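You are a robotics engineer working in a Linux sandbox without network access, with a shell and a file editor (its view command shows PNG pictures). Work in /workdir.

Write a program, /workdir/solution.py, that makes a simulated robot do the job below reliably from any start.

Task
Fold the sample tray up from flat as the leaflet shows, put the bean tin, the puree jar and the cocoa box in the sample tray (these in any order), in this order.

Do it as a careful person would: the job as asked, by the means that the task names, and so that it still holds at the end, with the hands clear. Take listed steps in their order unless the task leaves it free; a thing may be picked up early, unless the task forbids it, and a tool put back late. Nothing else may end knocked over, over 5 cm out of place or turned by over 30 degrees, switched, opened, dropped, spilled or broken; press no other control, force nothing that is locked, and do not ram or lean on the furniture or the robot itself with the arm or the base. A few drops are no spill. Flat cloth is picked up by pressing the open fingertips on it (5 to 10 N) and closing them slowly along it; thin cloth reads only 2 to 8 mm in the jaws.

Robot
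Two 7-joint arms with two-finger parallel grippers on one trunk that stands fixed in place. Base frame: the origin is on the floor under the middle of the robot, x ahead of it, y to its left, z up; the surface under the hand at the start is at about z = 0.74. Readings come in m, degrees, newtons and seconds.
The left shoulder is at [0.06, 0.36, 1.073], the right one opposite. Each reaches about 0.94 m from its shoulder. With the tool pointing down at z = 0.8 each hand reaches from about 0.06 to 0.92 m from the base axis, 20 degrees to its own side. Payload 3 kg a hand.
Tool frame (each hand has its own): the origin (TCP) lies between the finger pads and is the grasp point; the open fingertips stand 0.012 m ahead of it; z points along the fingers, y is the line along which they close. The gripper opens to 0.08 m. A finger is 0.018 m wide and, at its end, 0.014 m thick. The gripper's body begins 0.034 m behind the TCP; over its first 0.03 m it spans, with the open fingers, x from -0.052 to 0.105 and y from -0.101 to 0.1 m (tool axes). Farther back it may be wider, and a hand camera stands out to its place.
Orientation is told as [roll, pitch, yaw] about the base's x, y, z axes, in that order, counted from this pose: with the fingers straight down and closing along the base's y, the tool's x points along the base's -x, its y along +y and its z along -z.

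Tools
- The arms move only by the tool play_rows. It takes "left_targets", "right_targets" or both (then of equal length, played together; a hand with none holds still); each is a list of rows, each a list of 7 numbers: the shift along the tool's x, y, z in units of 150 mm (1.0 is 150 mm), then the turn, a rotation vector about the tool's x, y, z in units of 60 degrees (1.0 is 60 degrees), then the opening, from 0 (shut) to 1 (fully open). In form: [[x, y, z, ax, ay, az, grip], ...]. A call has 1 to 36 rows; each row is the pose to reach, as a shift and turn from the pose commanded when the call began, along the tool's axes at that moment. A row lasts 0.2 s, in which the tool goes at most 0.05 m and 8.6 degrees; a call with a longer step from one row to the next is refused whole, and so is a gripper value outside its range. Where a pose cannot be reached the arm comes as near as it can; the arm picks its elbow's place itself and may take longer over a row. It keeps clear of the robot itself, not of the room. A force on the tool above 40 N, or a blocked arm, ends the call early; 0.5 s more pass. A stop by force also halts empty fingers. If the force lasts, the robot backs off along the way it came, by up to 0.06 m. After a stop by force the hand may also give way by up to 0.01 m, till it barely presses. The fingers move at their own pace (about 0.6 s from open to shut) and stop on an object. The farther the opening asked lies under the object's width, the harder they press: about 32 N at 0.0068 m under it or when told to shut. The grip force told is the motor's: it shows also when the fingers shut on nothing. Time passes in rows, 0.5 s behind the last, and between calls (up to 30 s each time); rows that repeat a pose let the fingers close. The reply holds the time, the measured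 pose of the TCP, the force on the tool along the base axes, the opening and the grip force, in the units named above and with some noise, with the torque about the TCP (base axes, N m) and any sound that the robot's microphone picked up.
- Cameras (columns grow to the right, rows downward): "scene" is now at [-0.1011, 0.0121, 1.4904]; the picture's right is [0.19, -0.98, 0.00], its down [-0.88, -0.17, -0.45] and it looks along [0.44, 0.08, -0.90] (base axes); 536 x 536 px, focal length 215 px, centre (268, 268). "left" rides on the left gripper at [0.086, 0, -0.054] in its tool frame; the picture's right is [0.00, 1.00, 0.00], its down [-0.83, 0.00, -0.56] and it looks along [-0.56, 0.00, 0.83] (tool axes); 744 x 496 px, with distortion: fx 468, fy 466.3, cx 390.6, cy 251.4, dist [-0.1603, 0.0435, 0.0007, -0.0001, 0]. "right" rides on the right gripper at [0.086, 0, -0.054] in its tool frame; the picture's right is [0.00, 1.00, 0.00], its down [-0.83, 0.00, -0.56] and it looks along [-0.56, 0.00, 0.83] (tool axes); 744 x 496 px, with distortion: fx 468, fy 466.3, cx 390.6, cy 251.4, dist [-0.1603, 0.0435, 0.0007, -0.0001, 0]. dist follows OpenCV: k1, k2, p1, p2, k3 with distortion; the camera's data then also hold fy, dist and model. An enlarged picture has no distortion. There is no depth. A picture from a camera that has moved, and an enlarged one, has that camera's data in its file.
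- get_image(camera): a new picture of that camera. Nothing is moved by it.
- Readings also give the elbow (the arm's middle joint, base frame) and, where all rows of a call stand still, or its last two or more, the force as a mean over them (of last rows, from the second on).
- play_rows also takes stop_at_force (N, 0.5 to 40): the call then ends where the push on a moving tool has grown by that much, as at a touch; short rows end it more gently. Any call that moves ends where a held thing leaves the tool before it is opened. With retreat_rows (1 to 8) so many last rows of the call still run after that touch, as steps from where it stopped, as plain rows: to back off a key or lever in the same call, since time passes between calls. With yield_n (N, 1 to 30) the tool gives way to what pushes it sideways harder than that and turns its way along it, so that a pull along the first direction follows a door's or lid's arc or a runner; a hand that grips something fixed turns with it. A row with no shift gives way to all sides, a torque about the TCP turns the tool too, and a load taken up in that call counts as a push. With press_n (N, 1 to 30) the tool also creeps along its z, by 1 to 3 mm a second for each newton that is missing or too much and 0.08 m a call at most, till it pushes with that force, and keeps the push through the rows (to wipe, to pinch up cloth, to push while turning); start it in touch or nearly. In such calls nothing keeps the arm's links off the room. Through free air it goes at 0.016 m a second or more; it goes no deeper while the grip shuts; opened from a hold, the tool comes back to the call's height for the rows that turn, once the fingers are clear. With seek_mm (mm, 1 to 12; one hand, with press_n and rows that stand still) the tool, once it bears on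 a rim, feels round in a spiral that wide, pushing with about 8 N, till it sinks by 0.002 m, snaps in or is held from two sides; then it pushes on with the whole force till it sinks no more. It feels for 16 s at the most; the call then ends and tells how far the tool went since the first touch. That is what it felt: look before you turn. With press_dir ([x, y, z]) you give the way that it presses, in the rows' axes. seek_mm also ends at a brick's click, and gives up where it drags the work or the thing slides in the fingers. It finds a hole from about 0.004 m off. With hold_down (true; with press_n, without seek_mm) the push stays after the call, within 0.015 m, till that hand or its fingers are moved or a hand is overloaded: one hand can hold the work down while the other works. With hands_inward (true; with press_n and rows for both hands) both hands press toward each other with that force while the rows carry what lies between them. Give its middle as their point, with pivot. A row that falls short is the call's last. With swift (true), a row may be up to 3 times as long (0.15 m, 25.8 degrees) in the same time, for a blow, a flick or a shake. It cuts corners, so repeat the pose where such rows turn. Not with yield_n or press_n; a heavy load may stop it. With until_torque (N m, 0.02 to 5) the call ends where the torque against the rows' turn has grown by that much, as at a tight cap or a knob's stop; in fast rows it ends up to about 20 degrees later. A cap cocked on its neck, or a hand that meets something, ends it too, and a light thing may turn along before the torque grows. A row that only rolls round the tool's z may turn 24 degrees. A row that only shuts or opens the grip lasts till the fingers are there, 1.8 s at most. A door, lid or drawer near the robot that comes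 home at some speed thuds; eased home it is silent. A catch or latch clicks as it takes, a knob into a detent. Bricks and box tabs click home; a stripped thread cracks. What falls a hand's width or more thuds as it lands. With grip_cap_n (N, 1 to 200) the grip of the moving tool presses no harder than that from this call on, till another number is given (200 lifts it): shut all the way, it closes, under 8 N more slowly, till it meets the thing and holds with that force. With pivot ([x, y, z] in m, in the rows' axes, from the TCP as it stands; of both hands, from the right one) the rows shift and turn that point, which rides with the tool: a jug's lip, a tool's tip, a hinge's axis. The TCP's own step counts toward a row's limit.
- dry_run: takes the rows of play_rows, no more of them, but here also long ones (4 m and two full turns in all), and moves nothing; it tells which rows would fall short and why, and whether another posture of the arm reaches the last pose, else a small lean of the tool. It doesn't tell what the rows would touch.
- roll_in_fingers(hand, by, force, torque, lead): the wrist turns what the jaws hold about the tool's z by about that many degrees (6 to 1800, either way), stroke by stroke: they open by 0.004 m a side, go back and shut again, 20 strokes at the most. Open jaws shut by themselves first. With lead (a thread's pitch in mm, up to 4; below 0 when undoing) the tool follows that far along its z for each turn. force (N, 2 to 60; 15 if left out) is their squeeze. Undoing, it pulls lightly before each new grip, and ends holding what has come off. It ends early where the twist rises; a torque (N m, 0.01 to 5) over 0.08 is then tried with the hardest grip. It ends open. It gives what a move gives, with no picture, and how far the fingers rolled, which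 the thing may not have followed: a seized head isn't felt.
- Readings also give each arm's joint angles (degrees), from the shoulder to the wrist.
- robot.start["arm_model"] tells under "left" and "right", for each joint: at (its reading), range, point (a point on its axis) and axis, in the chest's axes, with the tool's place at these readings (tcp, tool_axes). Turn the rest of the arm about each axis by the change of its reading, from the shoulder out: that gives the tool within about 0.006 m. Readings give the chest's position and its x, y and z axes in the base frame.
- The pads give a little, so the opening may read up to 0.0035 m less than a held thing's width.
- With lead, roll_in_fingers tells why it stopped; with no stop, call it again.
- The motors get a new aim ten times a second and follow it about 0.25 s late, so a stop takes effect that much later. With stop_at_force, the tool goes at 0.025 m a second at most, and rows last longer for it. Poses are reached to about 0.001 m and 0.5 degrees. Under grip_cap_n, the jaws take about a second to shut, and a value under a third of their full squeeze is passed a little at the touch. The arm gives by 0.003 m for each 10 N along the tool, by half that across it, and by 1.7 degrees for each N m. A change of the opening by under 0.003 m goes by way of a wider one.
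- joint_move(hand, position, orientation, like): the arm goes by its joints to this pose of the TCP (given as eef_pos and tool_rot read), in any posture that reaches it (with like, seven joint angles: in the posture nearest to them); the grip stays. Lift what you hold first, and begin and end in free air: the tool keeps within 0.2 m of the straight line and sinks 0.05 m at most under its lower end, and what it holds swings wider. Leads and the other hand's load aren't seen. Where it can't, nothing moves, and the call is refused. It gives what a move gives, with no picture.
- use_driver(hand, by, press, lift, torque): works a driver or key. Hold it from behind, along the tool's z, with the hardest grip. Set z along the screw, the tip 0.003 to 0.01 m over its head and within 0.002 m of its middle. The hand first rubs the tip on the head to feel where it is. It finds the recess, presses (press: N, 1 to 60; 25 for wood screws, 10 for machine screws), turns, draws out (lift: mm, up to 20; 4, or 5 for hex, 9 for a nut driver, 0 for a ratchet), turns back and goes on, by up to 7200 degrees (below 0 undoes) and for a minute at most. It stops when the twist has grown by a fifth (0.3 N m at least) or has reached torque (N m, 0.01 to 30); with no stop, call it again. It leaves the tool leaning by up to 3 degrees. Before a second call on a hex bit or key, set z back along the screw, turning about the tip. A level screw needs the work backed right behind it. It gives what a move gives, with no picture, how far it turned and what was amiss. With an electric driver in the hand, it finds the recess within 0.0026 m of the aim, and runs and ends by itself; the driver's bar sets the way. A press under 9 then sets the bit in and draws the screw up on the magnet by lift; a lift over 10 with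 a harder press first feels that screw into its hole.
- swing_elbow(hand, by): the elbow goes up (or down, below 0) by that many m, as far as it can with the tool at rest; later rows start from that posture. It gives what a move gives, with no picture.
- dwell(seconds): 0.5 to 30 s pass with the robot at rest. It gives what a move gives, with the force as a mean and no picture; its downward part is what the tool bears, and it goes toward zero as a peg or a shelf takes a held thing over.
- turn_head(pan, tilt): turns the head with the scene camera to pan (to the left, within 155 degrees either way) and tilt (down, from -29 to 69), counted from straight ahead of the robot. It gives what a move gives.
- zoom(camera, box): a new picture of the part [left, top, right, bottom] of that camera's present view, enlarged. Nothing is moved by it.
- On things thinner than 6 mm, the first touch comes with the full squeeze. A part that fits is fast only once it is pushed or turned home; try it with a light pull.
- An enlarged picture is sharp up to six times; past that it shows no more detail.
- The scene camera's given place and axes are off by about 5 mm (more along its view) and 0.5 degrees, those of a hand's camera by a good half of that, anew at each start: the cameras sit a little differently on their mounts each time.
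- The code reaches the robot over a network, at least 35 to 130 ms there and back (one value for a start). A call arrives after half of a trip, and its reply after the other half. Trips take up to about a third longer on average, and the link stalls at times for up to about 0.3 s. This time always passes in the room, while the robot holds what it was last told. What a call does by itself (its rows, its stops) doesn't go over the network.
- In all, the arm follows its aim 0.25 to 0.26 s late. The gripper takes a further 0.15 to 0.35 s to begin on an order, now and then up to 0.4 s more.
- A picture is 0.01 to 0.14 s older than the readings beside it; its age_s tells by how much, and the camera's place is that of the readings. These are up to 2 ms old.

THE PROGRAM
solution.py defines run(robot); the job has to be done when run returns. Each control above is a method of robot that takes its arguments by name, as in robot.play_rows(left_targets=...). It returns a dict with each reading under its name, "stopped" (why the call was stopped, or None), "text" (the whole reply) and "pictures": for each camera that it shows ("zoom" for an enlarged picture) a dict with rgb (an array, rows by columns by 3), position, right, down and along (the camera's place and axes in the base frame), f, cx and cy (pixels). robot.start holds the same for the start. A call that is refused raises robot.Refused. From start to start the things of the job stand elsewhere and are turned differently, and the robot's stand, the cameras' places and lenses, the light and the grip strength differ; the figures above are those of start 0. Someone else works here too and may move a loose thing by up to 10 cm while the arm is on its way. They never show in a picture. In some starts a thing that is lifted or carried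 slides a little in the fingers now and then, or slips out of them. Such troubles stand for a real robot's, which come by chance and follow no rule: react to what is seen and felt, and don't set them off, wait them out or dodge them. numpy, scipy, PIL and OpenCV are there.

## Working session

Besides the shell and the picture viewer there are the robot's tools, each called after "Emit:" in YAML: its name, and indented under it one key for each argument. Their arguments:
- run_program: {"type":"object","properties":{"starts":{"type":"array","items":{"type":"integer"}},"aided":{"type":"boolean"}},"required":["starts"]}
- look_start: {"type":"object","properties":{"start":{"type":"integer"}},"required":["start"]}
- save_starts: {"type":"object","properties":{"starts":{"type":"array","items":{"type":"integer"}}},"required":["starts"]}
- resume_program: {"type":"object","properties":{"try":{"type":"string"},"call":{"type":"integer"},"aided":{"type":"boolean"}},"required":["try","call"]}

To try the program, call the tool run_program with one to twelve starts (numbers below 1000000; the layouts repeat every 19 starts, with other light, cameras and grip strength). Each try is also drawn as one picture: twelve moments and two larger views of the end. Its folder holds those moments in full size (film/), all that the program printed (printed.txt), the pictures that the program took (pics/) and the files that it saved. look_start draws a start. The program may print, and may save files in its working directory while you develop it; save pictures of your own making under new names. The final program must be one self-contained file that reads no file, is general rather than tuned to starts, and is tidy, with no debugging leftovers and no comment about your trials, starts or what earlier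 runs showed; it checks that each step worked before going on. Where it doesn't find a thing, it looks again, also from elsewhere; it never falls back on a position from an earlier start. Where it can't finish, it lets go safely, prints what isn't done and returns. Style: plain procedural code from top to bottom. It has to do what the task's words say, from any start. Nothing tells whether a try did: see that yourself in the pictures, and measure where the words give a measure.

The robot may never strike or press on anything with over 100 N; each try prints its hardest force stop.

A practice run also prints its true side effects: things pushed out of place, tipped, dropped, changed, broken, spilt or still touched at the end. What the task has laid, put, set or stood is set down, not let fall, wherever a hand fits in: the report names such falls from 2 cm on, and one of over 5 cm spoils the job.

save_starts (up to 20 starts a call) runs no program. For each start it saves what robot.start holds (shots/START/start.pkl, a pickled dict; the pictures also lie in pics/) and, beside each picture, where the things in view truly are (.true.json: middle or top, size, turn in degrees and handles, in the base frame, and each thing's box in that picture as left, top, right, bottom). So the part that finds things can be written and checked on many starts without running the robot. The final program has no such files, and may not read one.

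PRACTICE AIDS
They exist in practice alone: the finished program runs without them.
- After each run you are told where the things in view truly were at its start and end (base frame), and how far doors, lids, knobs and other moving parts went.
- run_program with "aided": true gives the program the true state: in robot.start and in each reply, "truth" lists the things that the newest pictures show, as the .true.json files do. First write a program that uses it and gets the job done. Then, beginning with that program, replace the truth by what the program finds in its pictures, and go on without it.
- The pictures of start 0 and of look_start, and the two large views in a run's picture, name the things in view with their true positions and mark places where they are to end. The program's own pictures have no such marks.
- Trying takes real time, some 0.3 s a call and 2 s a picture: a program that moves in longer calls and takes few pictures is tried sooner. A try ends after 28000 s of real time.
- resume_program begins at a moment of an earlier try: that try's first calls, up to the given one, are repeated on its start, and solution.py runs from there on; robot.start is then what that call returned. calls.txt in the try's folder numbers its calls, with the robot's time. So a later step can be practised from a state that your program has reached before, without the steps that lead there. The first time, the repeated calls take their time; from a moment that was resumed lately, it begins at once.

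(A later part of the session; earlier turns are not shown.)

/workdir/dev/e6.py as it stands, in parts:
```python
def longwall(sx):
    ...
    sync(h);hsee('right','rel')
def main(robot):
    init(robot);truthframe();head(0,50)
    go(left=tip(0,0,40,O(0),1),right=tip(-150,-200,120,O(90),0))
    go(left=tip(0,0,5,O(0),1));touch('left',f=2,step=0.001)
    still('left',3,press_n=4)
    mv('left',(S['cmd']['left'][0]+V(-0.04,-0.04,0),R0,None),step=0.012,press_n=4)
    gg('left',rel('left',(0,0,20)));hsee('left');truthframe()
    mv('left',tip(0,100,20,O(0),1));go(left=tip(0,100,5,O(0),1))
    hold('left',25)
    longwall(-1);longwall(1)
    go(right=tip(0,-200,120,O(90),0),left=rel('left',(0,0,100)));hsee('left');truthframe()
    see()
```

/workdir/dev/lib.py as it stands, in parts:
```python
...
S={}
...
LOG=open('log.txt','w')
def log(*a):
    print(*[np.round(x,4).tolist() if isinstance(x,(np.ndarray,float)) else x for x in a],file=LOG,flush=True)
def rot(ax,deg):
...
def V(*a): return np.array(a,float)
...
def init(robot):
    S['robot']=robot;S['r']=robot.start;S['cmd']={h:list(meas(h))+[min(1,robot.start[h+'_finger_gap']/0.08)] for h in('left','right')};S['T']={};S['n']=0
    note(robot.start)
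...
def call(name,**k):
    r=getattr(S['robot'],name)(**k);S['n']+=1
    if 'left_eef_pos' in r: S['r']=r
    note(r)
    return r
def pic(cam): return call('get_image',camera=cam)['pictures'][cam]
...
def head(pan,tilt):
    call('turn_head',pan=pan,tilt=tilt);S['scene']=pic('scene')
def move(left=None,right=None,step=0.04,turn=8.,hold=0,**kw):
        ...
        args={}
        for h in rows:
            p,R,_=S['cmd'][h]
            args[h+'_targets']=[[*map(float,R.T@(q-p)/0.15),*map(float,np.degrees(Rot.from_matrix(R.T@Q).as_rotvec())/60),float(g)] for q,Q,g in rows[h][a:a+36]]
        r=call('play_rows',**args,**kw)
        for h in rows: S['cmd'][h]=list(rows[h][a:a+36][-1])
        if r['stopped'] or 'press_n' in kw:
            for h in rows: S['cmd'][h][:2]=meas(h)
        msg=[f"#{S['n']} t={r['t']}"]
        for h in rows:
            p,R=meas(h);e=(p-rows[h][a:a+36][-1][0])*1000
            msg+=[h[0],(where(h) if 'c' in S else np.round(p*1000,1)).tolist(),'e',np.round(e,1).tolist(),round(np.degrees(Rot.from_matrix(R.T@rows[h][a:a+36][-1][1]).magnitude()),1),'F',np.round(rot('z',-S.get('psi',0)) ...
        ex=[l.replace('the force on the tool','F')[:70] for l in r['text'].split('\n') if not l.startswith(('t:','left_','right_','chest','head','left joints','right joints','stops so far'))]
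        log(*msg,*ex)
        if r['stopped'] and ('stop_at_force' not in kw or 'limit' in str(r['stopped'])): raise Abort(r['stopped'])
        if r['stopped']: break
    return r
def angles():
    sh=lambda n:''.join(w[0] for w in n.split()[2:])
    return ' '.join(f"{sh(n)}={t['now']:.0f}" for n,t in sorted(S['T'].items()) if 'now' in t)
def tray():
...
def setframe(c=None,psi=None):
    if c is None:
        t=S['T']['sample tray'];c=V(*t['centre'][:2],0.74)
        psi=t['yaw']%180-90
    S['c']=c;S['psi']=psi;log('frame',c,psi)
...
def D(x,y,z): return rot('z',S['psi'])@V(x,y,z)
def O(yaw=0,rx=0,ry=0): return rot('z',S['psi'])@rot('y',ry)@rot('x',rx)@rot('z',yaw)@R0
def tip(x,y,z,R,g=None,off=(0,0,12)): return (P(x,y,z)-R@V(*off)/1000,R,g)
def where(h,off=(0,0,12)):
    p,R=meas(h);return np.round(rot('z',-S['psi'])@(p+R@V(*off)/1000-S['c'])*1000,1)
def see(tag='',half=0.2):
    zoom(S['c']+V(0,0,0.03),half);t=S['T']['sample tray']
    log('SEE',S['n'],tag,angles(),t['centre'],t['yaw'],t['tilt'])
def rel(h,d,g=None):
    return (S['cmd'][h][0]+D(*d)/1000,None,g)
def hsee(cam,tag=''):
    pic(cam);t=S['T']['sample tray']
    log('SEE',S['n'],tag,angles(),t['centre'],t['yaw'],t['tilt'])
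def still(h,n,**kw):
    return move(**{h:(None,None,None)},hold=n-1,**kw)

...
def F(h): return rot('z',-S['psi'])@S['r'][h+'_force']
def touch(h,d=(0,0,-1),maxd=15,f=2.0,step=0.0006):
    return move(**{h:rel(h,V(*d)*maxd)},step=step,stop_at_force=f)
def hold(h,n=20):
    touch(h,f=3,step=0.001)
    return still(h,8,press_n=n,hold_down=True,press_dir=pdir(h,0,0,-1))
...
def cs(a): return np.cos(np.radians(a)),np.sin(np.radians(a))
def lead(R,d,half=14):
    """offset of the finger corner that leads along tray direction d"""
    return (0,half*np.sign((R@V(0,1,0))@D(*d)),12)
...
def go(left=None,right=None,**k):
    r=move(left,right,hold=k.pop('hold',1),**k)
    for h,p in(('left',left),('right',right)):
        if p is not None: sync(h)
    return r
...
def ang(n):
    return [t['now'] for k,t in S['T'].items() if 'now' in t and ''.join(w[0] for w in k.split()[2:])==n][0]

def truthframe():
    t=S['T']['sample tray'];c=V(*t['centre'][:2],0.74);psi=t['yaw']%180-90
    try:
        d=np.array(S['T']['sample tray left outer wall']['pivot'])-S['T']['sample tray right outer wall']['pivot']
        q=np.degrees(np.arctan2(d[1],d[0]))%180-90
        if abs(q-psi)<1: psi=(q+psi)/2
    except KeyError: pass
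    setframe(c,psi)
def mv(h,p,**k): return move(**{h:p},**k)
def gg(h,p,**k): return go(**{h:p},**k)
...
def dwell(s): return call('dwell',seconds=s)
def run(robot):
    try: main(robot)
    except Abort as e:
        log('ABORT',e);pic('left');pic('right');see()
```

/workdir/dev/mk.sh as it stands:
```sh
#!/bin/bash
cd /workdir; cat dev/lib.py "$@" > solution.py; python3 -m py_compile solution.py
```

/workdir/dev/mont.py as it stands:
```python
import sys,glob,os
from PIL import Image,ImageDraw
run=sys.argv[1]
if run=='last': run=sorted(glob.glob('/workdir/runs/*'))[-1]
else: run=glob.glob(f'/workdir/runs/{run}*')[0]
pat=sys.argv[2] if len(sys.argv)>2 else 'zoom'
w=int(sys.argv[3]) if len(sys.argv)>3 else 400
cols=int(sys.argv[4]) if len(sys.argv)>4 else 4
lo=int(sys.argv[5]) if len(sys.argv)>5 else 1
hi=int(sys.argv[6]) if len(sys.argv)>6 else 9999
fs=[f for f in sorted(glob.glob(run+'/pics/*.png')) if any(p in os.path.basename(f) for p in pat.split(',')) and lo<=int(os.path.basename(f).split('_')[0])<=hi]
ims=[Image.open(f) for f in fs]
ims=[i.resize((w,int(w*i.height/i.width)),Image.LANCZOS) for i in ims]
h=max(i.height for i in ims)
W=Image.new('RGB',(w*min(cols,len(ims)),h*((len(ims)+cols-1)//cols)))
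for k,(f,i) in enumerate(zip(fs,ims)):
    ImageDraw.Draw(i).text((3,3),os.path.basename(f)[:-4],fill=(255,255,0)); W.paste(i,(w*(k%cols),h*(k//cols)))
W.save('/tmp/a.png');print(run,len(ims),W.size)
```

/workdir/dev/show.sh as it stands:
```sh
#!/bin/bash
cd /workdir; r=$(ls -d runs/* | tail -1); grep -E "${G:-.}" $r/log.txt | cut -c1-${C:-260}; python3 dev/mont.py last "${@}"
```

```bash
cd /workdir; python3 - <<'E'
s=open('dev/e6.py').read()
a=s.index("def main")
s=s[:a]+'''def main(robot):
    init(robot);truthframe();head(0,50)
    go(left=tip(0,0,40,O(0),1),right=tip(-150,-200,120,O(90),0))
    for n,dx,dy,st in((6,0,-30,0.004),(12,0,30,0.004),(20,0,-30,0.004),(10,-30,0,0.002)):
        go(left=tip(0,0,5,O(0),1));touch('left',f=2,step=0.001)
        still('left',5,press_n=n)
        mv('left',rel('left',(dx/2,dy/2,0)),step=st)
        mv('left',rel('left',(dx/2,dy/2,0)),step=st)
        gg('left',rel('left',(0,0,20)));hsee('left');truthframe()
    mv('left',tip(0,100,20,O(0),1));go(left=tip(0,100,5,O(0),1))
    hold('left',25)
    longwall(-1);longwall(1)
    go(right=tip(0,-200,120,O(90),0),left=rel('left',(0,0,100)));hsee('left');truthframe()
    see()
'''
open('dev/e6.py','w').write(s)
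s=open('dev/lib.py').read()
s=s.replace("log(*msg,*ex)","log(*msg,*[e[:16] for e in ex])")
s=s.replace("def angles():\n    sh=lambda n:''.join(w[0] for w in n.split()[2:])\n    return ' '.join(f\"{sh(n)}={t['now']:.0f}\" for n,t in sorted(S['T'].items()) if 'now' in t)","def angles():\n    sh=lambda n:''.join(w[0] for w in n.split()[2:])\n    return ' '.join(f\"{sh(n)}={t['now']:.0f}\" for n,t in sorted(S['T'].items()) if abs(t.get('now',0))>1)")
s=s.replace("print(*[np.round(x,4).tolist() if isinstance(x,(np.ndarray,float)) else x for x in a],file=LOG,flush=True)","print(' '.join(str(np.round(x,4).tolist() if isinstance(x,(np.ndarray,float)) else x) for x in a).replace(', ',' '),file=LOG,flush=True)")
s=s.replace("'e',np.round(e,1).tolist(),round(np.degrees(Rot.from_matrix(R.T@rows[h][a:a+36][-1][1]).magnitude()),1),'F'","'e%.1f'%np.linalg.norm(e),'F'").replace("'g',r[h+'_finger_gap']]","'g%.1f'%(r[h+'_finger_gap']*1000)]").replace("f\"#{S['n']} t={r['t']}\"","f\"#{S['n']}\"")
open('dev/lib.py','w').write(s)
E
dev/mk.sh dev/e6.py
```

```text
(no output)
```

Emit:
run_program:
  starts: [0]
  aided: true

```text
start 0: the program ran to its end; ended at 10 s after 10 calls; force stops 1, the hardest at 40 N; side effects: sample tray is still touched; picture: runs/017_start0/film.png
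truly, at the start (base frame, m): sample tray middle [0.496, 0.041, 0.741], turned 84.0 degrees; bean tin middle [0.476, 0.354, 0.765], turned 27.0 degrees; sample tray inside top [0.492, 0.041, 0.742], turned 84.0 degrees; puree jar middle [0.576, -0.257, 0.764], turned 158.0 degrees; cocoa box middle [0.36, -0.274, 0.763], turned -75.0 degrees; sample tray left front ear middle [0.574, -0.101, 0.741], turned to 0.0 degrees (shut 90.0, open 0.0); sample tray left inner wall middle [0.474, -0.154, 0.741], turned to 0.0 degrees (shut 90.0, open 0.0); sample tray left wall top middle [0.478, -0.123, 0.741], turned to 0.0 degrees (shut 90.0, open 0.0); sample tray left outer wall middle [0.481, -0.093, 0.741], turned to 0.0 degrees (shut 90.0, open 0.0); sample tray right outer wall middle [0.51, 0.175, 0.741], turned to 0.0 degrees (shut 90.0, open 0.0); sample tray right wall top middle [0.514, 0.205, 0.741], turned to 0.0 degrees (shut 90.0, open 0.0); sample tray right front ear middle [0.603, 0.163, 0.741], turned to 0.0 degrees (shut 90.0, open 0.0); sample tray right inner wall middle [0.517, 0.235, 0.741], turned to 0.0 degrees (shut 90.0, open 0.0); sample tray right back ear middle [0.418, 0.183, 0.741], turned to 0.0 degrees (shut 90.0, open 0.0); sample tray front wall middle [0.59, 0.031, 0.741], turned to 0.0 degrees (shut 90.0, open 0.0); sample tray back wall middle [0.402, 0.051, 0.741], turned to 0.0 degrees (shut 90.0, open 0.0)
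truly, at the end (base frame, m): sample tray middle [0.496, 0.036, 0.741], turned 84.0 degrees; bean tin middle [0.476, 0.354, 0.765], turned 27.0 degrees; sample tray inside top [0.492, 0.037, 0.742], turned 84.0 degrees; cocoa box middle [0.36, -0.274, 0.763], turned -75.0 degrees; sample tray back wall middle [0.402, 0.047, 0.741], turned to 0.0 degrees (shut 90.0, open 0.0); sample tray front wall middle [0.59, 0.026, 0.741], turned to 0.1 degrees (shut 90.0, open 0.0); sample tray left outer wall middle [0.481, -0.097, 0.741], turned to 0.0 degrees (shut 90.0, open 0.0); sample tray right outer wall middle [0.51, 0.17, 0.741], turned to 0.0 degrees (shut 90.0, open 0.0); sample tray left back ear middle [0.389, -0.085, 0.741], turned to 0.0 degrees (shut 90.0, open 0.0); sample tray left front ear middle [0.574, -0.106, 0.741], turned to 0.0 degrees (shut 90.0, open 0.0); sample tray left wall top middle [0.478, -0.128, 0.741], turned to -0.0 degrees (shut 90.0, open 0.0); sample tray right back ear middle [0.418, 0.179, 0.741], turned to 0.0 degrees (shut 90.0, open 0.0); sample tray right front ear middle [0.603, 0.158, 0.741], turned to 0.0 degrees (shut 90.0, open 0.0); sample tray right wall top middle [0.514, 0.201, 0.741], turned to 0.0 degrees (shut 90.0, open 0.0); sample tray left inner wall middle [0.475, -0.158, 0.741], turned to -0.0 degrees (shut 90.0, open 0.0); sample tray right inner wall middle [0.517, 0.231, 0.741], turned to 0.0 degrees (shut 90.0, open 0.0)
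truly, parts that move: sample tray left front ear turns from 90 (shut) to 0 (open) degrees: 0 at the start, 0 to 0 on the way, 0 at the end; sample tray left inner wall turns from 90 (shut) to 0 (open) degrees: 0 at the start, 0 to 0 on the way, -0 at the end; sample tray left wall top turns from 90 (shut) to 0 (open) degrees: 0 at the start, 0 to 0 on the way, -0 at the end; sample tray left outer wall turns from 90 (shut) to 0 (open) degrees: 0 at the start, 0 to 0 on the way, 0 at the end; sample tray right outer wall turns from 90 (shut) to 0 (open) degrees: 0 at the start, 0 to 0 on the way, 0 at the end; sample tray right wall top turns from 90 (shut) to 0 (open) degrees: 0 at the start, 0 to 0 on the way, 0 at the end; sample tray right front ear turns from 90 (shut) to 0 (open) degrees: 0 at the start, 0 to 0 on the way, 0 at the end; sample tray right inner wall turns from 90 (shut) to 0 (open) degrees: 0 at the start, 0 to 0 on the way, 0 at the end
```

```bash
cd /workdir; C=170 dev/show.sh left,right,zoom 400 4
```

```text
frame [0.496 0.041 0.74] -6.1252
#3 l [0.2 -0.5 40.6] e0.8 F [-0.3 -0.1 -0.4] g79.8 r [-151.0 -199.1 119.6] e1.4 F [-0.1 0.5 0.6] g0.0
#4 l [-0.5 1.9 5.5] e2.0 F [-0.6 -0.3 0.2] g79.8
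#5 l [-0.1 0.7 2.5] e12.1 F [0.0 -0.2 0.5] g79.8 stopped in row 5
#6 l [0.2 0.2 2.2] e0.5 F [-2.8 1.2 5.7] g79.9
#7 l [-0.5 -10.1 2.2] e4.7 F [0.0 -0.1 1.0] g80.0 stopped in row 4
ABORT stopped in row 4 (left hand): the force on the tool passed its limit at 40 N (the readings are from after the stop); the commanded pose is now the measured one
SEE 10   [0.496 0.036 0.741] 84.0 0
/workdir/runs/017_start0 3 (1200, 400)
```

```bash
cd /workdir; python3 - <<'E'
s=open('dev/e6.py').read()
a=s.index("def main")
s=s[:a]+'''def carry(c,psi):
    h='right';R=O(90)
    mv(h,tip(-68,0,90,R,0.5));gg(h,tip(-68,0,25,R,0.5))
    mv(h,(None,None,0),hold=3)
    mv(h,tip(-68,0,27,R,0))
    setframe(V(*c,0.74),psi);R=O(90)
    gg(h,tip(-68,0,27,R,0),step=0.012,turn=3);gg(h,tip(-68,0,25,R,0))
    mv(h,(None,None,0.5),hold=2);gg(h,tip(-68,0,90,R,0.5));hsee(h)
def main(robot):
    init(robot);truthframe();head(0,50)
    go(left=tip(0,100,40,O(0),1),right=tip(-150,-200,120,O(90),0))
    go(left=tip(0,100,5,O(0),1))
    hold('left',25)
    longwall(-1)
    go(left=tip(0,100,90,O(0),1));go(left=tip(0,220,120,O(0),1));hsee('left');truthframe()
    carry((0.46,0.0),0);truthframe()
    go(left=tip(0,100,90,O(0),1),right=tip(130,-120,120,O(90),0))
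    go(left=tip(0,100,5,O(0),1))
    hold('left',25)
    longwall(1)
    go(right=tip(0,-200,120,O(90),0),left=rel('left',(0,0,100)));hsee('left');truthframe()
    see()
'''
open('dev/e6.py','w').write(s)
E
dev/mk.sh dev/e6.py
```

```text
(no output)
```

Emit:
run_program:
  starts: [0]
  aided: true

```text
start 0: the program ran to its end; ended at 19 s after 14 calls; force stops 1, the hardest at 40 N; side effects: sample tray right side is still touched; picture: runs/018_start0/film.png
truly, at the start (base frame, m): sample tray middle [0.496, 0.041, 0.741], turned 84.0 degrees; bean tin middle [0.476, 0.354, 0.765], turned 27.0 degrees; sample tray inside top [0.492, 0.041, 0.742], turned 84.0 degrees; puree jar middle [0.576, -0.257, 0.764], turned 158.0 degrees; cocoa box middle [0.36, -0.274, 0.763], turned -75.0 degrees; sample tray left front ear middle [0.574, -0.101, 0.741], turned to 0.0 degrees (shut 90.0, open 0.0); sample tray left inner wall middle [0.474, -0.154, 0.741], turned to 0.0 degrees (shut 90.0, open 0.0); sample tray left wall top middle [0.478, -0.123, 0.741], turned to 0.0 degrees (shut 90.0, open 0.0); sample tray left outer wall middle [0.481, -0.093, 0.741], turned to 0.0 degrees (shut 90.0, open 0.0); sample tray right outer wall middle [0.51, 0.175, 0.741], turned to 0.0 degrees (shut 90.0, open 0.0); sample tray right wall top middle [0.514, 0.205, 0.741], turned to 0.0 degrees (shut 90.0, open 0.0); sample tray right front ear middle [0.603, 0.163, 0.741], turned to 0.0 degrees (shut 90.0, open 0.0); sample tray right inner wall middle [0.517, 0.235, 0.741], turned to 0.0 degrees (shut 90.0, open 0.0); sample tray right back ear middle [0.418, 0.183, 0.741], turned to 0.0 degrees (shut 90.0, open 0.0); sample tray front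 wall middle [0.59, 0.031, 0.741], turned to 0.0 degrees (shut 90.0, open 0.0); sample tray back wall middle [0.402, 0.051, 0.741], turned to 0.0 degrees (shut 90.0, open 0.0)
truly, at the end (base frame, m): sample tray middle [0.499, 0.04, 0.741], turned 84.0 degrees; bean tin middle [0.476, 0.354, 0.765], turned 27.0 degrees; puree jar middle [0.576, -0.257, 0.764], turned 158.0 degrees; cocoa box middle [0.36, -0.274, 0.763], turned -75.0 degrees; sample tray right outer wall middle [0.513, 0.174, 0.741], turned to -0.0 degrees (shut 90.0, open 0.0); sample tray back wall middle [0.405, 0.05, 0.741], turned to 0.1 degrees (shut 90.0, open 0.0); sample tray right wall top middle [0.516, 0.205, 0.741], turned to 0.5 degrees (shut 90.0, open 0.0); sample tray right inner wall middle [0.519, 0.235, 0.741], turned to -0.0 degrees (shut 90.0, open 0.0); sample tray right back ear middle [0.42, 0.182, 0.741], turned to 0.0 degrees (shut 90.0, open 0.0); sample tray right front ear middle [0.605, 0.163, 0.741], turned to 0.0 degrees (shut 90.0, open 0.0); sample tray left back ear middle [0.393, -0.083, 0.741], turned to 0.0 degrees (shut 90.0, open 0.0); sample tray front wall middle [0.593, 0.031, 0.741], turned to 0.0 degrees (shut 90.0, open 0.0); sample tray left inner wall middle [0.48, -0.155, 0.741], turned to -0.0 degrees (shut 90.0, open 0.0); sample tray left front ear middle [0.578, -0.101, 0.741], turned to -0.0 degrees (shut 90.0, open 0.0); leaflet middle [0.806, 0.039, 0.873], turned -94.0 degrees
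truly, parts that move: sample tray left front ear turns from 90 (shut) to 0 (open) degrees: 0 at the start, 0 to 0 on the way, -0 at the end; sample tray left inner wall turns from 90 (shut) to 0 (open) degrees: 0 at the start, 0 to 0 on the way, -0 at the end; sample tray left wall top turns from 90 (shut) to 0 (open) degrees: 0 at the start, 0 to 0 on the way, -0 at the end; sample tray left outer wall turns from 90 (shut) to 0 (open) degrees: 0 at the start, 0 to 0 on the way, 0 at the end; sample tray right outer wall turns from 90 (shut) to 0 (open) degrees: 0 at the start, 0 to 0 on the way, -0 at the end; sample tray right wall top turns from 90 (shut) to 0 (open) degrees: 0 at the start, 0 to 0.5 on the way, 0.5 at the end; sample tray right front ear turns from 90 (shut) to 0 (open) degrees: 0 at the start, 0 to 0 on the way, 0 at the end; sample tray right inner wall turns from 90 (shut) to 0 (open) degrees: 0 at the start, 0 to 0 on the way, -0 at the end
```

```bash
cd /workdir; C=170 dev/show.sh left,right,zoom 400 4
```

```text
frame [0.496 0.041 0.74] -6.1252
#3 l [0.4 99.4 39.8] e0.7 F [-0.2 -0.2 -0.4] g79.8 r [-150.8 -199.4 119.5] e1.1 F [0.3 0.6 0.8] g0.0
#4 l [-0.3 101.0 5.9] e1.3 F [-0.3 -0.5 -0.8] g79.8
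#5 l [-0.7 100.8 2.5] e11.6 F [-1.0 1.1 -0.2] g79.8 stopped in row 5
#6 l [1.0 100.1 2.0] e1.8 F [-7.5 4.4 25.7] g79.7
#7 r [-144.0 -32.2 19.9] e0.3 F [0.5 0.1 0.1] g0.0
#8 r [-142.1 -32.1 3.9] e0.2 F [0.0 -0.2 0.6] g0.0
#9 r [-142.2 -32.2 0.5] e11.6 F [-0.3 -0.3 0.1] g0.0 stopped in row 9
#10 r [-134.9 -32.5 1.4] e7.8 F [0.0 -0.2 -0.2] g0.0 stopped in row 1
shift 2.1 0.0
#11 r [-134.9 -32.9 0.5] e29.9 F [0.1 0.9 -0.7] g0.0 stopped in row 3
ABORT stopped in row 3 (left hand): the force on the tool passed its limit at 40 N (the readings are from after the stop); the commanded pose is now the measured one
SEE 14   [0.499 0.04 0.741] 84.0 0
/workdir/runs/018_start0 3 (1200, 400)
```

```bash
cd /workdir; cat > dev/e7.py <<'E'
def trial(pre,k,y=-32,top=10):
    sx=-1;h='right';R=O(90);d=(-sx,0,0);off=lead(R,d)
    def pt(x,z,y=y): return tip(sx*x,y,z,R,0,off)
    mv(h,pt(130,15));gg(h,pt(128,4))
    touch(h);z0=where(h,off)[2]
    touch(h,d,f=2.5,step=0.0005);out=[where(h,off)]
    for i in range(10):
        z=where(h,off)[2]
        mv(h,rel(h,(-sx*0.4,0,-np.clip(z-z0-0.1,0,0.4))),hold=2)
        if F(h)[0]*sx>pre: break
    out+=[i,where(h,off),F(h),F('left')]
    p=S['cmd'][h][0]
    mv(h,[(p+D(-sx*(57*(1-cs(a)[0])+k*min(a,15)+0.03*a),0,57*cs(a)[1])/1000,None,None) for a in np.arange(1,top+1,1.5)],hold=2)
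    out+=[F(h),F('left')];pic('left')
    log('TRIAL',pre,k,'z0',z0,*[np.round(o,1) for o in out],'ANG',ang('bw'),S['T']['sample tray']['centre'][:2])
    mv(h,rel(h,(sx*10,0,0)));pic('left');log('TRIAL rest',ang('bw'));truthframe()
def main(robot):
    init(robot);truthframe()
    go(left=tip(0,100,40,O(0),1),right=tip(-150,-100,100,O(90),0))
    go(left=tip(0,100,5,O(0),1))
    hold('left',18)
    for pre,k in((3,0.05),(3,0.15),(5,0.05),(5,0.15),(2,0.1),(2,0.2),(4,0.1),(4,0.1)): trial(pre,k,top=7)
E
dev/mk.sh dev/e7.py
```

```text
(no output)
```

Emit:
run_program:
  starts: [0]
  aided: true

```text
start 0: the program ran to its end; ended at 35 s after 28 calls; force stops 1, the hardest at 40 N; side effects: sample tray is still touched; sample tray right side is still touched; picture: runs/019_start0/film.png
truly, at the start (base frame, m): sample tray middle [0.496, 0.041, 0.741], turned 84.0 degrees; bean tin middle [0.476, 0.354, 0.765], turned 27.0 degrees; sample tray inside top [0.492, 0.041, 0.742], turned 84.0 degrees; puree jar middle [0.576, -0.257, 0.764], turned 158.0 degrees; cocoa box middle [0.36, -0.274, 0.763], turned -75.0 degrees; sample tray left front ear middle [0.574, -0.101, 0.741], turned to 0.0 degrees (shut 90.0, open 0.0); sample tray left inner wall middle [0.474, -0.154, 0.741], turned to 0.0 degrees (shut 90.0, open 0.0); sample tray left wall top middle [0.478, -0.123, 0.741], turned to 0.0 degrees (shut 90.0, open 0.0); sample tray left outer wall middle [0.481, -0.093, 0.741], turned to 0.0 degrees (shut 90.0, open 0.0); sample tray right outer wall middle [0.51, 0.175, 0.741], turned to 0.0 degrees (shut 90.0, open 0.0); sample tray right wall top middle [0.514, 0.205, 0.741], turned to 0.0 degrees (shut 90.0, open 0.0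); sample tray right front ear middle [0.603, 0.163, 0.741], turned to 0.0 degrees (shut 90.0, open 0.0); sample tray right inner wall middle [0.517, 0.235, 0.741], turned to 0.0 degrees (shut 90.0, open 0.0); sample tray right back ear middle [0.418, 0.183, 0.741], turned to 0.0 degrees (shut 90.0, open 0.0); sample tray front wall middle [0.59, 0.031, 0.741], turned to 0.0 degrees (shut 90.0, open 0.0); sample tray back wall middle [0.402, 0.051, 0.741], turned to 0.0 degrees (shut 90.0, open 0.0)
truly, at the end (base frame, m): sample tray middle [0.505, 0.041, 0.741], turned 85.0 degrees; bean tin middle [0.476, 0.354, 0.765], turned 27.0 degrees; puree jar middle [0.576, -0.257, 0.764], turned 158.0 degrees; cocoa box middle [0.36, -0.274, 0.763], turned -75.0 degrees; sample tray right outer wall middle [0.516, 0.175, 0.741], turned to -0.0 degrees (shut 90.0, open 0.0); sample tray back wall middle [0.411, 0.049, 0.741], turned to 0.4 degrees (shut 90.0, open 0.0); sample tray right wall top middle [0.519, 0.206, 0.741], turned to 0.3 degrees (shut 90.0, open 0.0); sample tray right back ear middle [0.423, 0.181, 0.741], turned to 0.0 degrees (shut 90.0, open 0.0); sample tray right inner wall middle [0.521, 0.236, 0.741], turned to -0.0 degrees (shut 90.0, open 0.0); sample tray left back ear middle [0.401, -0.084, 0.741], turned to 0.0 degrees (shut 90.0, open 0.0); sample tray left inner wall middle [0.489, -0.154, 0.741], turned to 0.0 degrees (shut 90.0, open 0.0); leaflet middle [0.806, 0.039, 0.873], turned -94.0 degrees
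truly, parts that move: sample tray left front ear turns from 90 (shut) to 0 (open) degrees: 0 at the start, 0 to 0 on the way, 0 at the end; sample tray left inner wall turns from 90 (shut) to 0 (open) degrees: 0 at the start, 0 to 0 on the way, 0 at the end; sample tray left wall top turns from 90 (shut) to 0 (open) degrees: 0 at the start, 0 to 0 on the way, 0 at the end; sample tray left outer wall turns from 90 (shut) to 0 (open) degrees: 0 at the start, 0 to 0 on the way, 0 at the end; sample tray right outer wall turns from 90 (shut) to 0 (open) degrees: 0 at the start, 0 to 0 on the way, -0 at the end; sample tray right wall top turns from 90 (shut) to 0 (open) degrees: 0 at the start, 0 to 0.3 on the way, 0.3 at the end; sample tray right front ear turns from 90 (shut) to 0 (open) degrees: 0 at the start, 0 to 0 on the way, 0 at the end; sample tray right inner wall turns from 90 (shut) to 0 (open) degrees: 0 at the start, 0 to 0 on the way, -0 at the end
```

```bash
cd /workdir; G='TRIAL|ABORT' C=200 dev/show.sh left 400 4
```

```text
TRIAL 3 0.05 z0 0.3 [-121.3 -32.5 1.3] 7 [-119.9 -32.6 0.4] [-5.8 -2.2 3.0] [-2.2 1.2 19.0] [-3.7 -0.6 -1.3] [-1.8 -0.5 17.1] ANG 4.8 [0.499 0.04]
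TRIAL rest 0.6
ABORT stopped in row 10 (right hand): the force on the tool passed its limit at 40 N (the readings are from after the stop); the commanded pose is now the measured one
/workdir/runs/019_start0 3 (1200, 266)
```

```bash
cd /workdir; cut -c1-150 runs/019_start0/log.txt; python3 dev/mont.py last left,right 600 3
```

```text
frame [0.496 0.041 0.74] -6.1252
#1 l [0.1 99.8 40.6] e0.6 F [-0.1 0.2 0.3] g79.8 r [-151.4 -98.8 99.1] e2.1 F [-0.3 -0.9 0.7] g0.2
#2 l [-0.7 101.5 5.2] e1.6 F [0.1 -0.1 0.1] g79.8
#3 l [-0.5 100.4 2.4] e12.2 F [-0.2 -0.5 0.1] g79.8 stopped in row 5
#4 l [0.1 99.6 2.0] e1.0 F [-6.3 0.8 19.0] g79.6
#5 r [-145.5 -32.7 14.3] e1.8 F [-0.5 -1.0 -0.2] g0.2
#6 r [-143.2 -32.7 4.2] e1.5 F [0.5 0.2 0.9] g0.2
#7 r [-142.0 -31.9 0.3] e11.2 F [-0.3 -0.1 0.7] g0.2 stopped in row 9
#8 r [-135.3 -32.4 1.3] e8.4 F [-0.5 0.7 0.6] g0.2 stopped in row 1
#9 r [-135.1 -32.0 0.4] e0.7 F [-1.8 -0.5 1.3] g0.2
#10 r [-134.3 -32.5 0.7] e0.3 F [-1.9 0.6 -0.1] g0.2
#11 r [-134.3 -32.5 0.7] e0.2 F [-2.0 1.2 0.0] g0.2
#12 r [-134.2 -32.6 0.7] e0.6 F [-2.2 -1.2 1.0] g0.2
#13 r [-134.1 -32.5 0.4] e0.9 F [-2.9 -1.0 2.6] g0.2
#14 r [-134.1 -32.5 0.4] e1.3 F [-2.4 -0.6 1.9] g0.2
#15 r [-134.1 -32.5 0.4] e1.6 F [-2.6 -0.5 1.3] g0.2
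#16 r [-133.9 -32.6 0.4] e1.8 F [-5.8 -2.2 3.0] g0.2
#17 r [-132.9 -33.1 5.2] e2.5 F [-3.7 -0.6 -1.3] g0.2
TRIAL 3 0.05 z0 0.3 [-121.3 -32.5 1.3] 7 [-119.9 -32.6 0.4] [-5.8 -2.2 3.0] [-2.2 1.2 19.0] [-3.7 -0.6 -1.3] [-1.8 -0.5 17.1] ANG 4.8 [0.499 0.04]
#19 r [-140.7 -32.0 6.5] e0.8 F [0.1 -0.7 -0.7] g0.2
TRIAL rest 0.6
frame [0.499 0.04 0.74] -5.8419
#21 r [-144.3 -32.5 14.7] e0.7 F [-0.0 0.2 0.3] g0.2
#22 r [-141.7 -31.8 3.0] e1.1 F [0.2 -0.7 0.1] g0.2
#23 r [-142.8 -31.7 0.4] e12.5 F [-0.5 -0.2 -0.7] g0.2 stopped in row 9
#24 r [-138.1 -31.3 0.3] e10.3 F [-0.5 0.1 -0.7] g14.2 stopped in row 1
ABORT stopped in row 10 (right hand): the force on the tool passed its limit at 40 N (the readings are from after the stop); the commanded pose is now
SEE 28   [0.505 0.041 0.741] 85.0 0
/workdir/runs/019_start0 4 (1800, 800)
```

View /tmp/a.png

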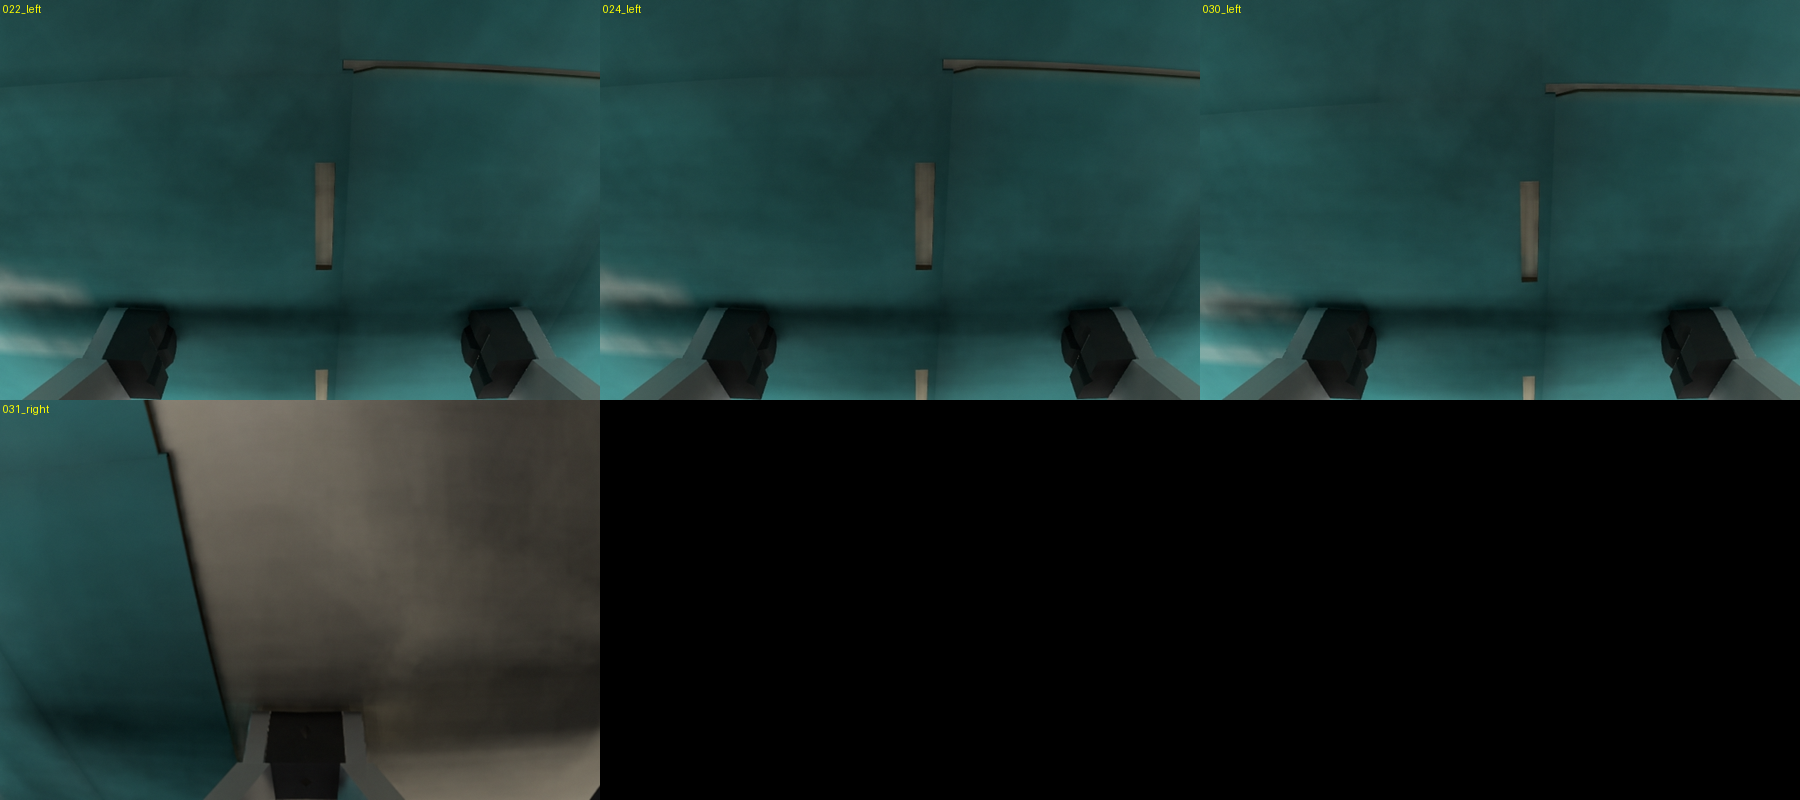

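```bash
cd /workdir; cat > dev/e8.py <<'E'
def poll(tag,n=10):
    o=[]
    for i in range(n):
        r=call('get_image',camera='right');o.append('%.1f:%.1f'%(r['t'],r['right_finger_gap']*1000))
    log('POLL',tag,*o)
def main(robot):
    init(robot);truthframe();h='right';R=O(90)
    for g in (0,0,0.15):
        go(right=tip(-160,-30,30,R,g),hold=5);go(right=tip(-160,-30,3,R,g))
        touch(h);log('POLL t',S['r']['t'],S['r']['right_finger_gap'],S['r']['right_grip_force']);poll('after stop',7)
        mv(h,rel(h,(0,0,1)));log('POLL t',S['r']['t'],S['r']['right_finger_gap']);poll('after move',7)
    log('POLL',S['r']['text'])
E
dev/mk.sh dev/e8.py
```

```text
(no output)
```

Emit:
run_program:
  starts: [0]

```text
start 0: the program crashed; ended at 0 s after 0 calls; force stops 0; side effects: none; picture: runs/020_start0/film.png
truly, at the start (base frame, m): sample tray middle [0.496, 0.041, 0.741], turned 84.0 degrees; bean tin middle [0.476, 0.354, 0.765], turned 27.0 degrees; sample tray inside top [0.492, 0.041, 0.742], turned 84.0 degrees; puree jar middle [0.576, -0.257, 0.764], turned 158.0 degrees; cocoa box middle [0.36, -0.274, 0.763], turned -75.0 degrees; sample tray left front ear middle [0.574, -0.101, 0.741], turned to 0.0 degrees (shut 90.0, open 0.0); sample tray left inner wall middle [0.474, -0.154, 0.741], turned to 0.0 degrees (shut 90.0, open 0.0); sample tray left wall top middle [0.478, -0.123, 0.741], turned to 0.0 degrees (shut 90.0, open 0.0); sample tray left outer wall middle [0.481, -0.093, 0.741], turned to 0.0 degrees (shut 90.0, open 0.0); sample tray right outer wall middle [0.51, 0.175, 0.741], turned to 0.0 degrees (shut 90.0, open 0.0); sample tray right wall top middle [0.514, 0.205, 0.741], turned to 0.0 degrees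 (shut 90.0, open 0.0); sample tray right front ear middle [0.603, 0.163, 0.741], turned to 0.0 degrees (shut 90.0, open 0.0); sample tray right inner wall middle [0.517, 0.235, 0.741], turned to 0.0 degrees (shut 90.0, open 0.0); sample tray right back ear middle [0.418, 0.183, 0.741], turned to 0.0 degrees (shut 90.0, open 0.0); sample tray front wall middle [0.59, 0.031, 0.741], turned to 0.0 degrees (shut 90.0, open 0.0); sample tray back wall middle [0.402, 0.051, 0.741], turned to 0.0 degrees (shut 90.0, open 0.0)
truly, at the end (base frame, m): sample tray middle [0.496, 0.041, 0.741], turned 84.0 degrees; bean tin middle [0.476, 0.354, 0.765], turned 27.0 degrees; sample tray inside top [0.492, 0.041, 0.742], turned 84.0 degrees; puree jar middle [0.576, -0.257, 0.764], turned 158.0 degrees; cocoa box middle [0.36, -0.274, 0.763], turned -75.0 degrees; sample tray left front ear middle [0.574, -0.101, 0.741], turned to 0.0 degrees (shut 90.0, open 0.0); sample tray left inner wall middle [0.474, -0.154, 0.741], turned to 0.0 degrees (shut 90.0, open 0.0); sample tray left wall top middle [0.478, -0.123, 0.741], turned to 0.0 degrees (shut 90.0, open 0.0); sample tray left outer wall middle [0.481, -0.093, 0.741], turned to 0.0 degrees (shut 90.0, open 0.0); sample tray right outer wall middle [0.51, 0.175, 0.741], turned to 0.0 degrees (shut 90.0, open 0.0); sample tray right wall top middle [0.514, 0.205, 0.741], turned to 0.0 degrees (shut 90.0, open 0.0); sample tray right front ear middle [0.603, 0.163, 0.741], turned to 0.0 degrees (shut 90.0, open 0.0); sample tray right inner wall middle [0.517, 0.235, 0.741], turned to 0.0 degrees (shut 90.0, open 0.0); sample tray right back ear middle [0.418, 0.183, 0.741], turned to 0.0 degrees (shut 90.0, open 0.0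); sample tray front wall middle [0.59, 0.031, 0.741], turned to 0.0 degrees (shut 90.0, open 0.0); sample tray back wall middle [0.402, 0.051, 0.741], turned to 0.0 degrees (shut 90.0, open 0.0)
truly, parts that move: sample tray left front ear turns from 90 (shut) to 0 (open) degrees: 0 at the start, 0 to 0 on the way, 0 at the end; sample tray left inner wall turns from 90 (shut) to 0 (open) degrees: 0 at the start, 0 to 0 on the way, 0 at the end; sample tray left wall top turns from 90 (shut) to 0 (open) degrees: 0 at the start, 0 to 0 on the way, 0 at the end; sample tray left outer wall turns from 90 (shut) to 0 (open) degrees: 0 at the start, 0 to 0 on the way, 0 at the end; sample tray right outer wall turns from 90 (shut) to 0 (open) degrees: 0 at the start, 0 to 0 on the way, 0 at the end; sample tray right wall top turns from 90 (shut) to 0 (open) degrees: 0 at the start, 0 to 0 on the way, 0 at the end; sample tray right front ear turns from 90 (shut) to 0 (open) degrees: 0 at the start, 0 to 0 on the way, 0 at the end; sample tray right inner wall turns from 90 (shut) to 0 (open) degrees: 0 at the start, 0 to 0 on the way, 0 at the end
Traceback (most recent call last):
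  File "solution.py", line 148, in run
    try: main(robot)
         ~~~~^^^^^^^
  File "solution.py", line 157, in main
    init(robot);truthframe();h='right';R=O(90)
                ~~~~~~~~~~^^
  File "solution.py", line 136, in truthframe
    t=S['T']['sample tray'];c=V(*t['centre'][:2],0.74);psi=t['yaw']%180-90
      ~~~~~~^^^^^^^^^^^^^^^
KeyError: 'sample tray'
```

```bash
cd /workdir; cat $(ls -d runs/*|tail -1)/log.txt | cut -c1-200 | head -40
```

```text
(no output)
```

Emit:
run_program:
  starts: [0]
  aided: true

```text
start 0: the program crashed; ended at 7 s after 4 calls; force stops 0; side effects: none; picture: runs/021_start0/film.png
truly, at the start (base frame, m): sample tray middle [0.496, 0.041, 0.741], turned 84.0 degrees; bean tin middle [0.476, 0.354, 0.765], turned 27.0 degrees; sample tray inside top [0.492, 0.041, 0.742], turned 84.0 degrees; puree jar middle [0.576, -0.257, 0.764], turned 158.0 degrees; cocoa box middle [0.36, -0.274, 0.763], turned -75.0 degrees; sample tray left front ear middle [0.574, -0.101, 0.741], turned to 0.0 degrees (shut 90.0, open 0.0); sample tray left inner wall middle [0.474, -0.154, 0.741], turned to 0.0 degrees (shut 90.0, open 0.0); sample tray left wall top middle [0.478, -0.123, 0.741], turned to 0.0 degrees (shut 90.0, open 0.0); sample tray left outer wall middle [0.481, -0.093, 0.741], turned to 0.0 degrees (shut 90.0, open 0.0); sample tray right outer wall middle [0.51, 0.175, 0.741], turned to 0.0 degrees (shut 90.0, open 0.0); sample tray right wall top middle [0.514, 0.205, 0.741], turned to 0.0 degrees (shut 90.0, open 0.0); sample tray right front ear middle [0.603, 0.163, 0.741], turned to 0.0 degrees (shut 90.0, open 0.0); sample tray right inner wall middle [0.517, 0.235, 0.741],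 turned to 0.0 degrees (shut 90.0, open 0.0); sample tray right back ear middle [0.418, 0.183, 0.741], turned to 0.0 degrees (shut 90.0, open 0.0); sample tray front wall middle [0.59, 0.031, 0.741], turned to 0.0 degrees (shut 90.0, open 0.0); sample tray back wall middle [0.402, 0.051, 0.741], turned to 0.0 degrees (shut 90.0, open 0.0)
truly, at the end (base frame, m): sample tray middle [0.496, 0.041, 0.741], turned 84.0 degrees; bean tin middle [0.476, 0.354, 0.765], turned 27.0 degrees; sample tray inside top [0.492, 0.041, 0.742], turned 84.0 degrees; puree jar middle [0.576, -0.257, 0.764], turned 158.0 degrees; cocoa box middle [0.36, -0.274, 0.763], turned -75.0 degrees; sample tray back wall middle [0.402, 0.051, 0.741], turned to 0.0 degrees (shut 90.0, open 0.0); sample tray left back ear middle [0.389, -0.081, 0.741], turned to 0.0 degrees (shut 90.0, open 0.0); sample tray right back ear middle [0.418, 0.183, 0.741], turned to 0.0 degrees (shut 90.0, open 0.0); sample tray left outer wall middle [0.481, -0.093, 0.741], turned to 0.0 degrees (shut 90.0, open 0.0); sample tray left wall top middle [0.478, -0.123, 0.741], turned to 0.0 degrees (shut 90.0, open 0.0); sample tray right outer wall middle [0.51, 0.175, 0.741], turned to 0.0 degrees (shut 90.0, open 0.0); sample tray left inner wall middle [0.474, -0.154, 0.741], turned to 0.0 degrees (shut 90.0, open 0.0); sample tray right wall top middle [0.514, 0.205, 0.741], turned to 0.0 degrees (shut 90.0, open 0.0); sample tray front wall middle [0.59, 0.031, 0.741], turned to 0.0 degrees (shut 90.0, open 0.0); sample tray left front ear middle [0.574, -0.101, 0.741], turned to 0.0 degrees (shut 90.0, open 0.0); sample tray right inner wall middle [0.517, 0.235, 0.741], turned to 0.0 degrees (shut 90.0, open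 0.0)
truly, parts that move: sample tray left front ear turns from 90 (shut) to 0 (open) degrees: 0 at the start, 0 to 0 on the way, 0 at the end; sample tray left inner wall turns from 90 (shut) to 0 (open) degrees: 0 at the start, 0 to 0 on the way, 0 at the end; sample tray left wall top turns from 90 (shut) to 0 (open) degrees: 0 at the start, 0 to 0 on the way, 0 at the end; sample tray left outer wall turns from 90 (shut) to 0 (open) degrees: 0 at the start, 0 to 0 on the way, 0 at the end; sample tray right outer wall turns from 90 (shut) to 0 (open) degrees: 0 at the start, 0 to 0 on the way, 0 at the end; sample tray right wall top turns from 90 (shut) to 0 (open) degrees: 0 at the start, 0 to 0 on the way, 0 at the end; sample tray right front ear turns from 90 (shut) to 0 (open) degrees: 0 at the start, 0 to 0 on the way, 0 at the end; sample tray right inner wall turns from 90 (shut) to 0 (open) degrees: 0 at the start, 0 to 0 on the way, 0 at the end
Traceback (most recent call last):
  File "solution.py", line 148, in run
    try: main(robot)
         ~~~~^^^^^^^
  File "solution.py", line 160, in main
    touch(h);log('POLL t',S['r']['t'],S['r']['right_finger_gap'],S['r']['right_grip_force']);poll('after stop',7)
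                                                                                             ~~~~^^^^^^^^^^^^^^^^
  File "solution.py", line 154, in poll
    r=call('get_image',camera='right');o.append('%.1f:%.1f'%(r['t'],r['right_finger_gap']*1000))
                                                             ~^^^^^
KeyError: 't'
```

```bash
cd /workdir; cat $(ls -d runs/*|tail -1)/log.txt | cut -c1-200 | head -40
```

```text
frame [0.496 0.041 0.74] -6.1252
#1 r [-159.9 -30.2 30.8] e0.8 F [0.5 0.2 -0.2] g0.3
#2 r [-160.1 -30.9 3.7] e1.1 F [0.0 0.5 -0.2] g0.3
#3 r [-159.7 -29.9 0.3] e11.7 F [-0.0 0.1 0.0] g0.3 stopped in row 6
POLL t 6.8 0.0003 24.7
```

```bash
cd /workdir; python3 - <<'E'
s=open('dev/lib.py').read()
s=s.replace("        log('ABORT',e);pic('left');pic('right');see()\n","        log('ABORT',e);pic('left');pic('right');see()\n    except Exception:\n        import traceback;log('ABORT',traceback.format_exc())\n")
open('dev/lib.py','w').write(s)
E
cat > dev/e8.py <<'E'
import time
def poll(tag,n=8):
    o=[]
    for i in range(n):
        im=pic('right')['rgb'].astype(float);row=im[405:425].mean((0,2));dark=np.nonzero(row[250:530]<0.35*np.percentile(row,80))[0]
        o.append(dark.max()-dark.min() if len(dark) else 0);time.sleep(0.08)
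    r=dwell(0.5)
    log('POLL',tag,*o,r['t'],r['right_finger_gap'])
def main(robot):
    init(robot);truthframe();h='right';R=O(90)
    for g in (0,0,0.15):
        go(right=tip(-190,-30,30,R,g),hold=5);go(right=tip(-190,-30,3,R,g))
        touch(h);log('POLL t',S['r']['t'],S['r']['right_finger_gap'],S['r']['right_grip_force']);poll('after stop',5)
        log('POLL force',S['r']['right_grip_force'])
        mv(h,rel(h,(0,0,1)));log('POLL t',S['r']['t'],S['r']['right_finger_gap']);poll('after move',5)
E
dev/mk.sh dev/e8.py
```

```text
(no output)
```

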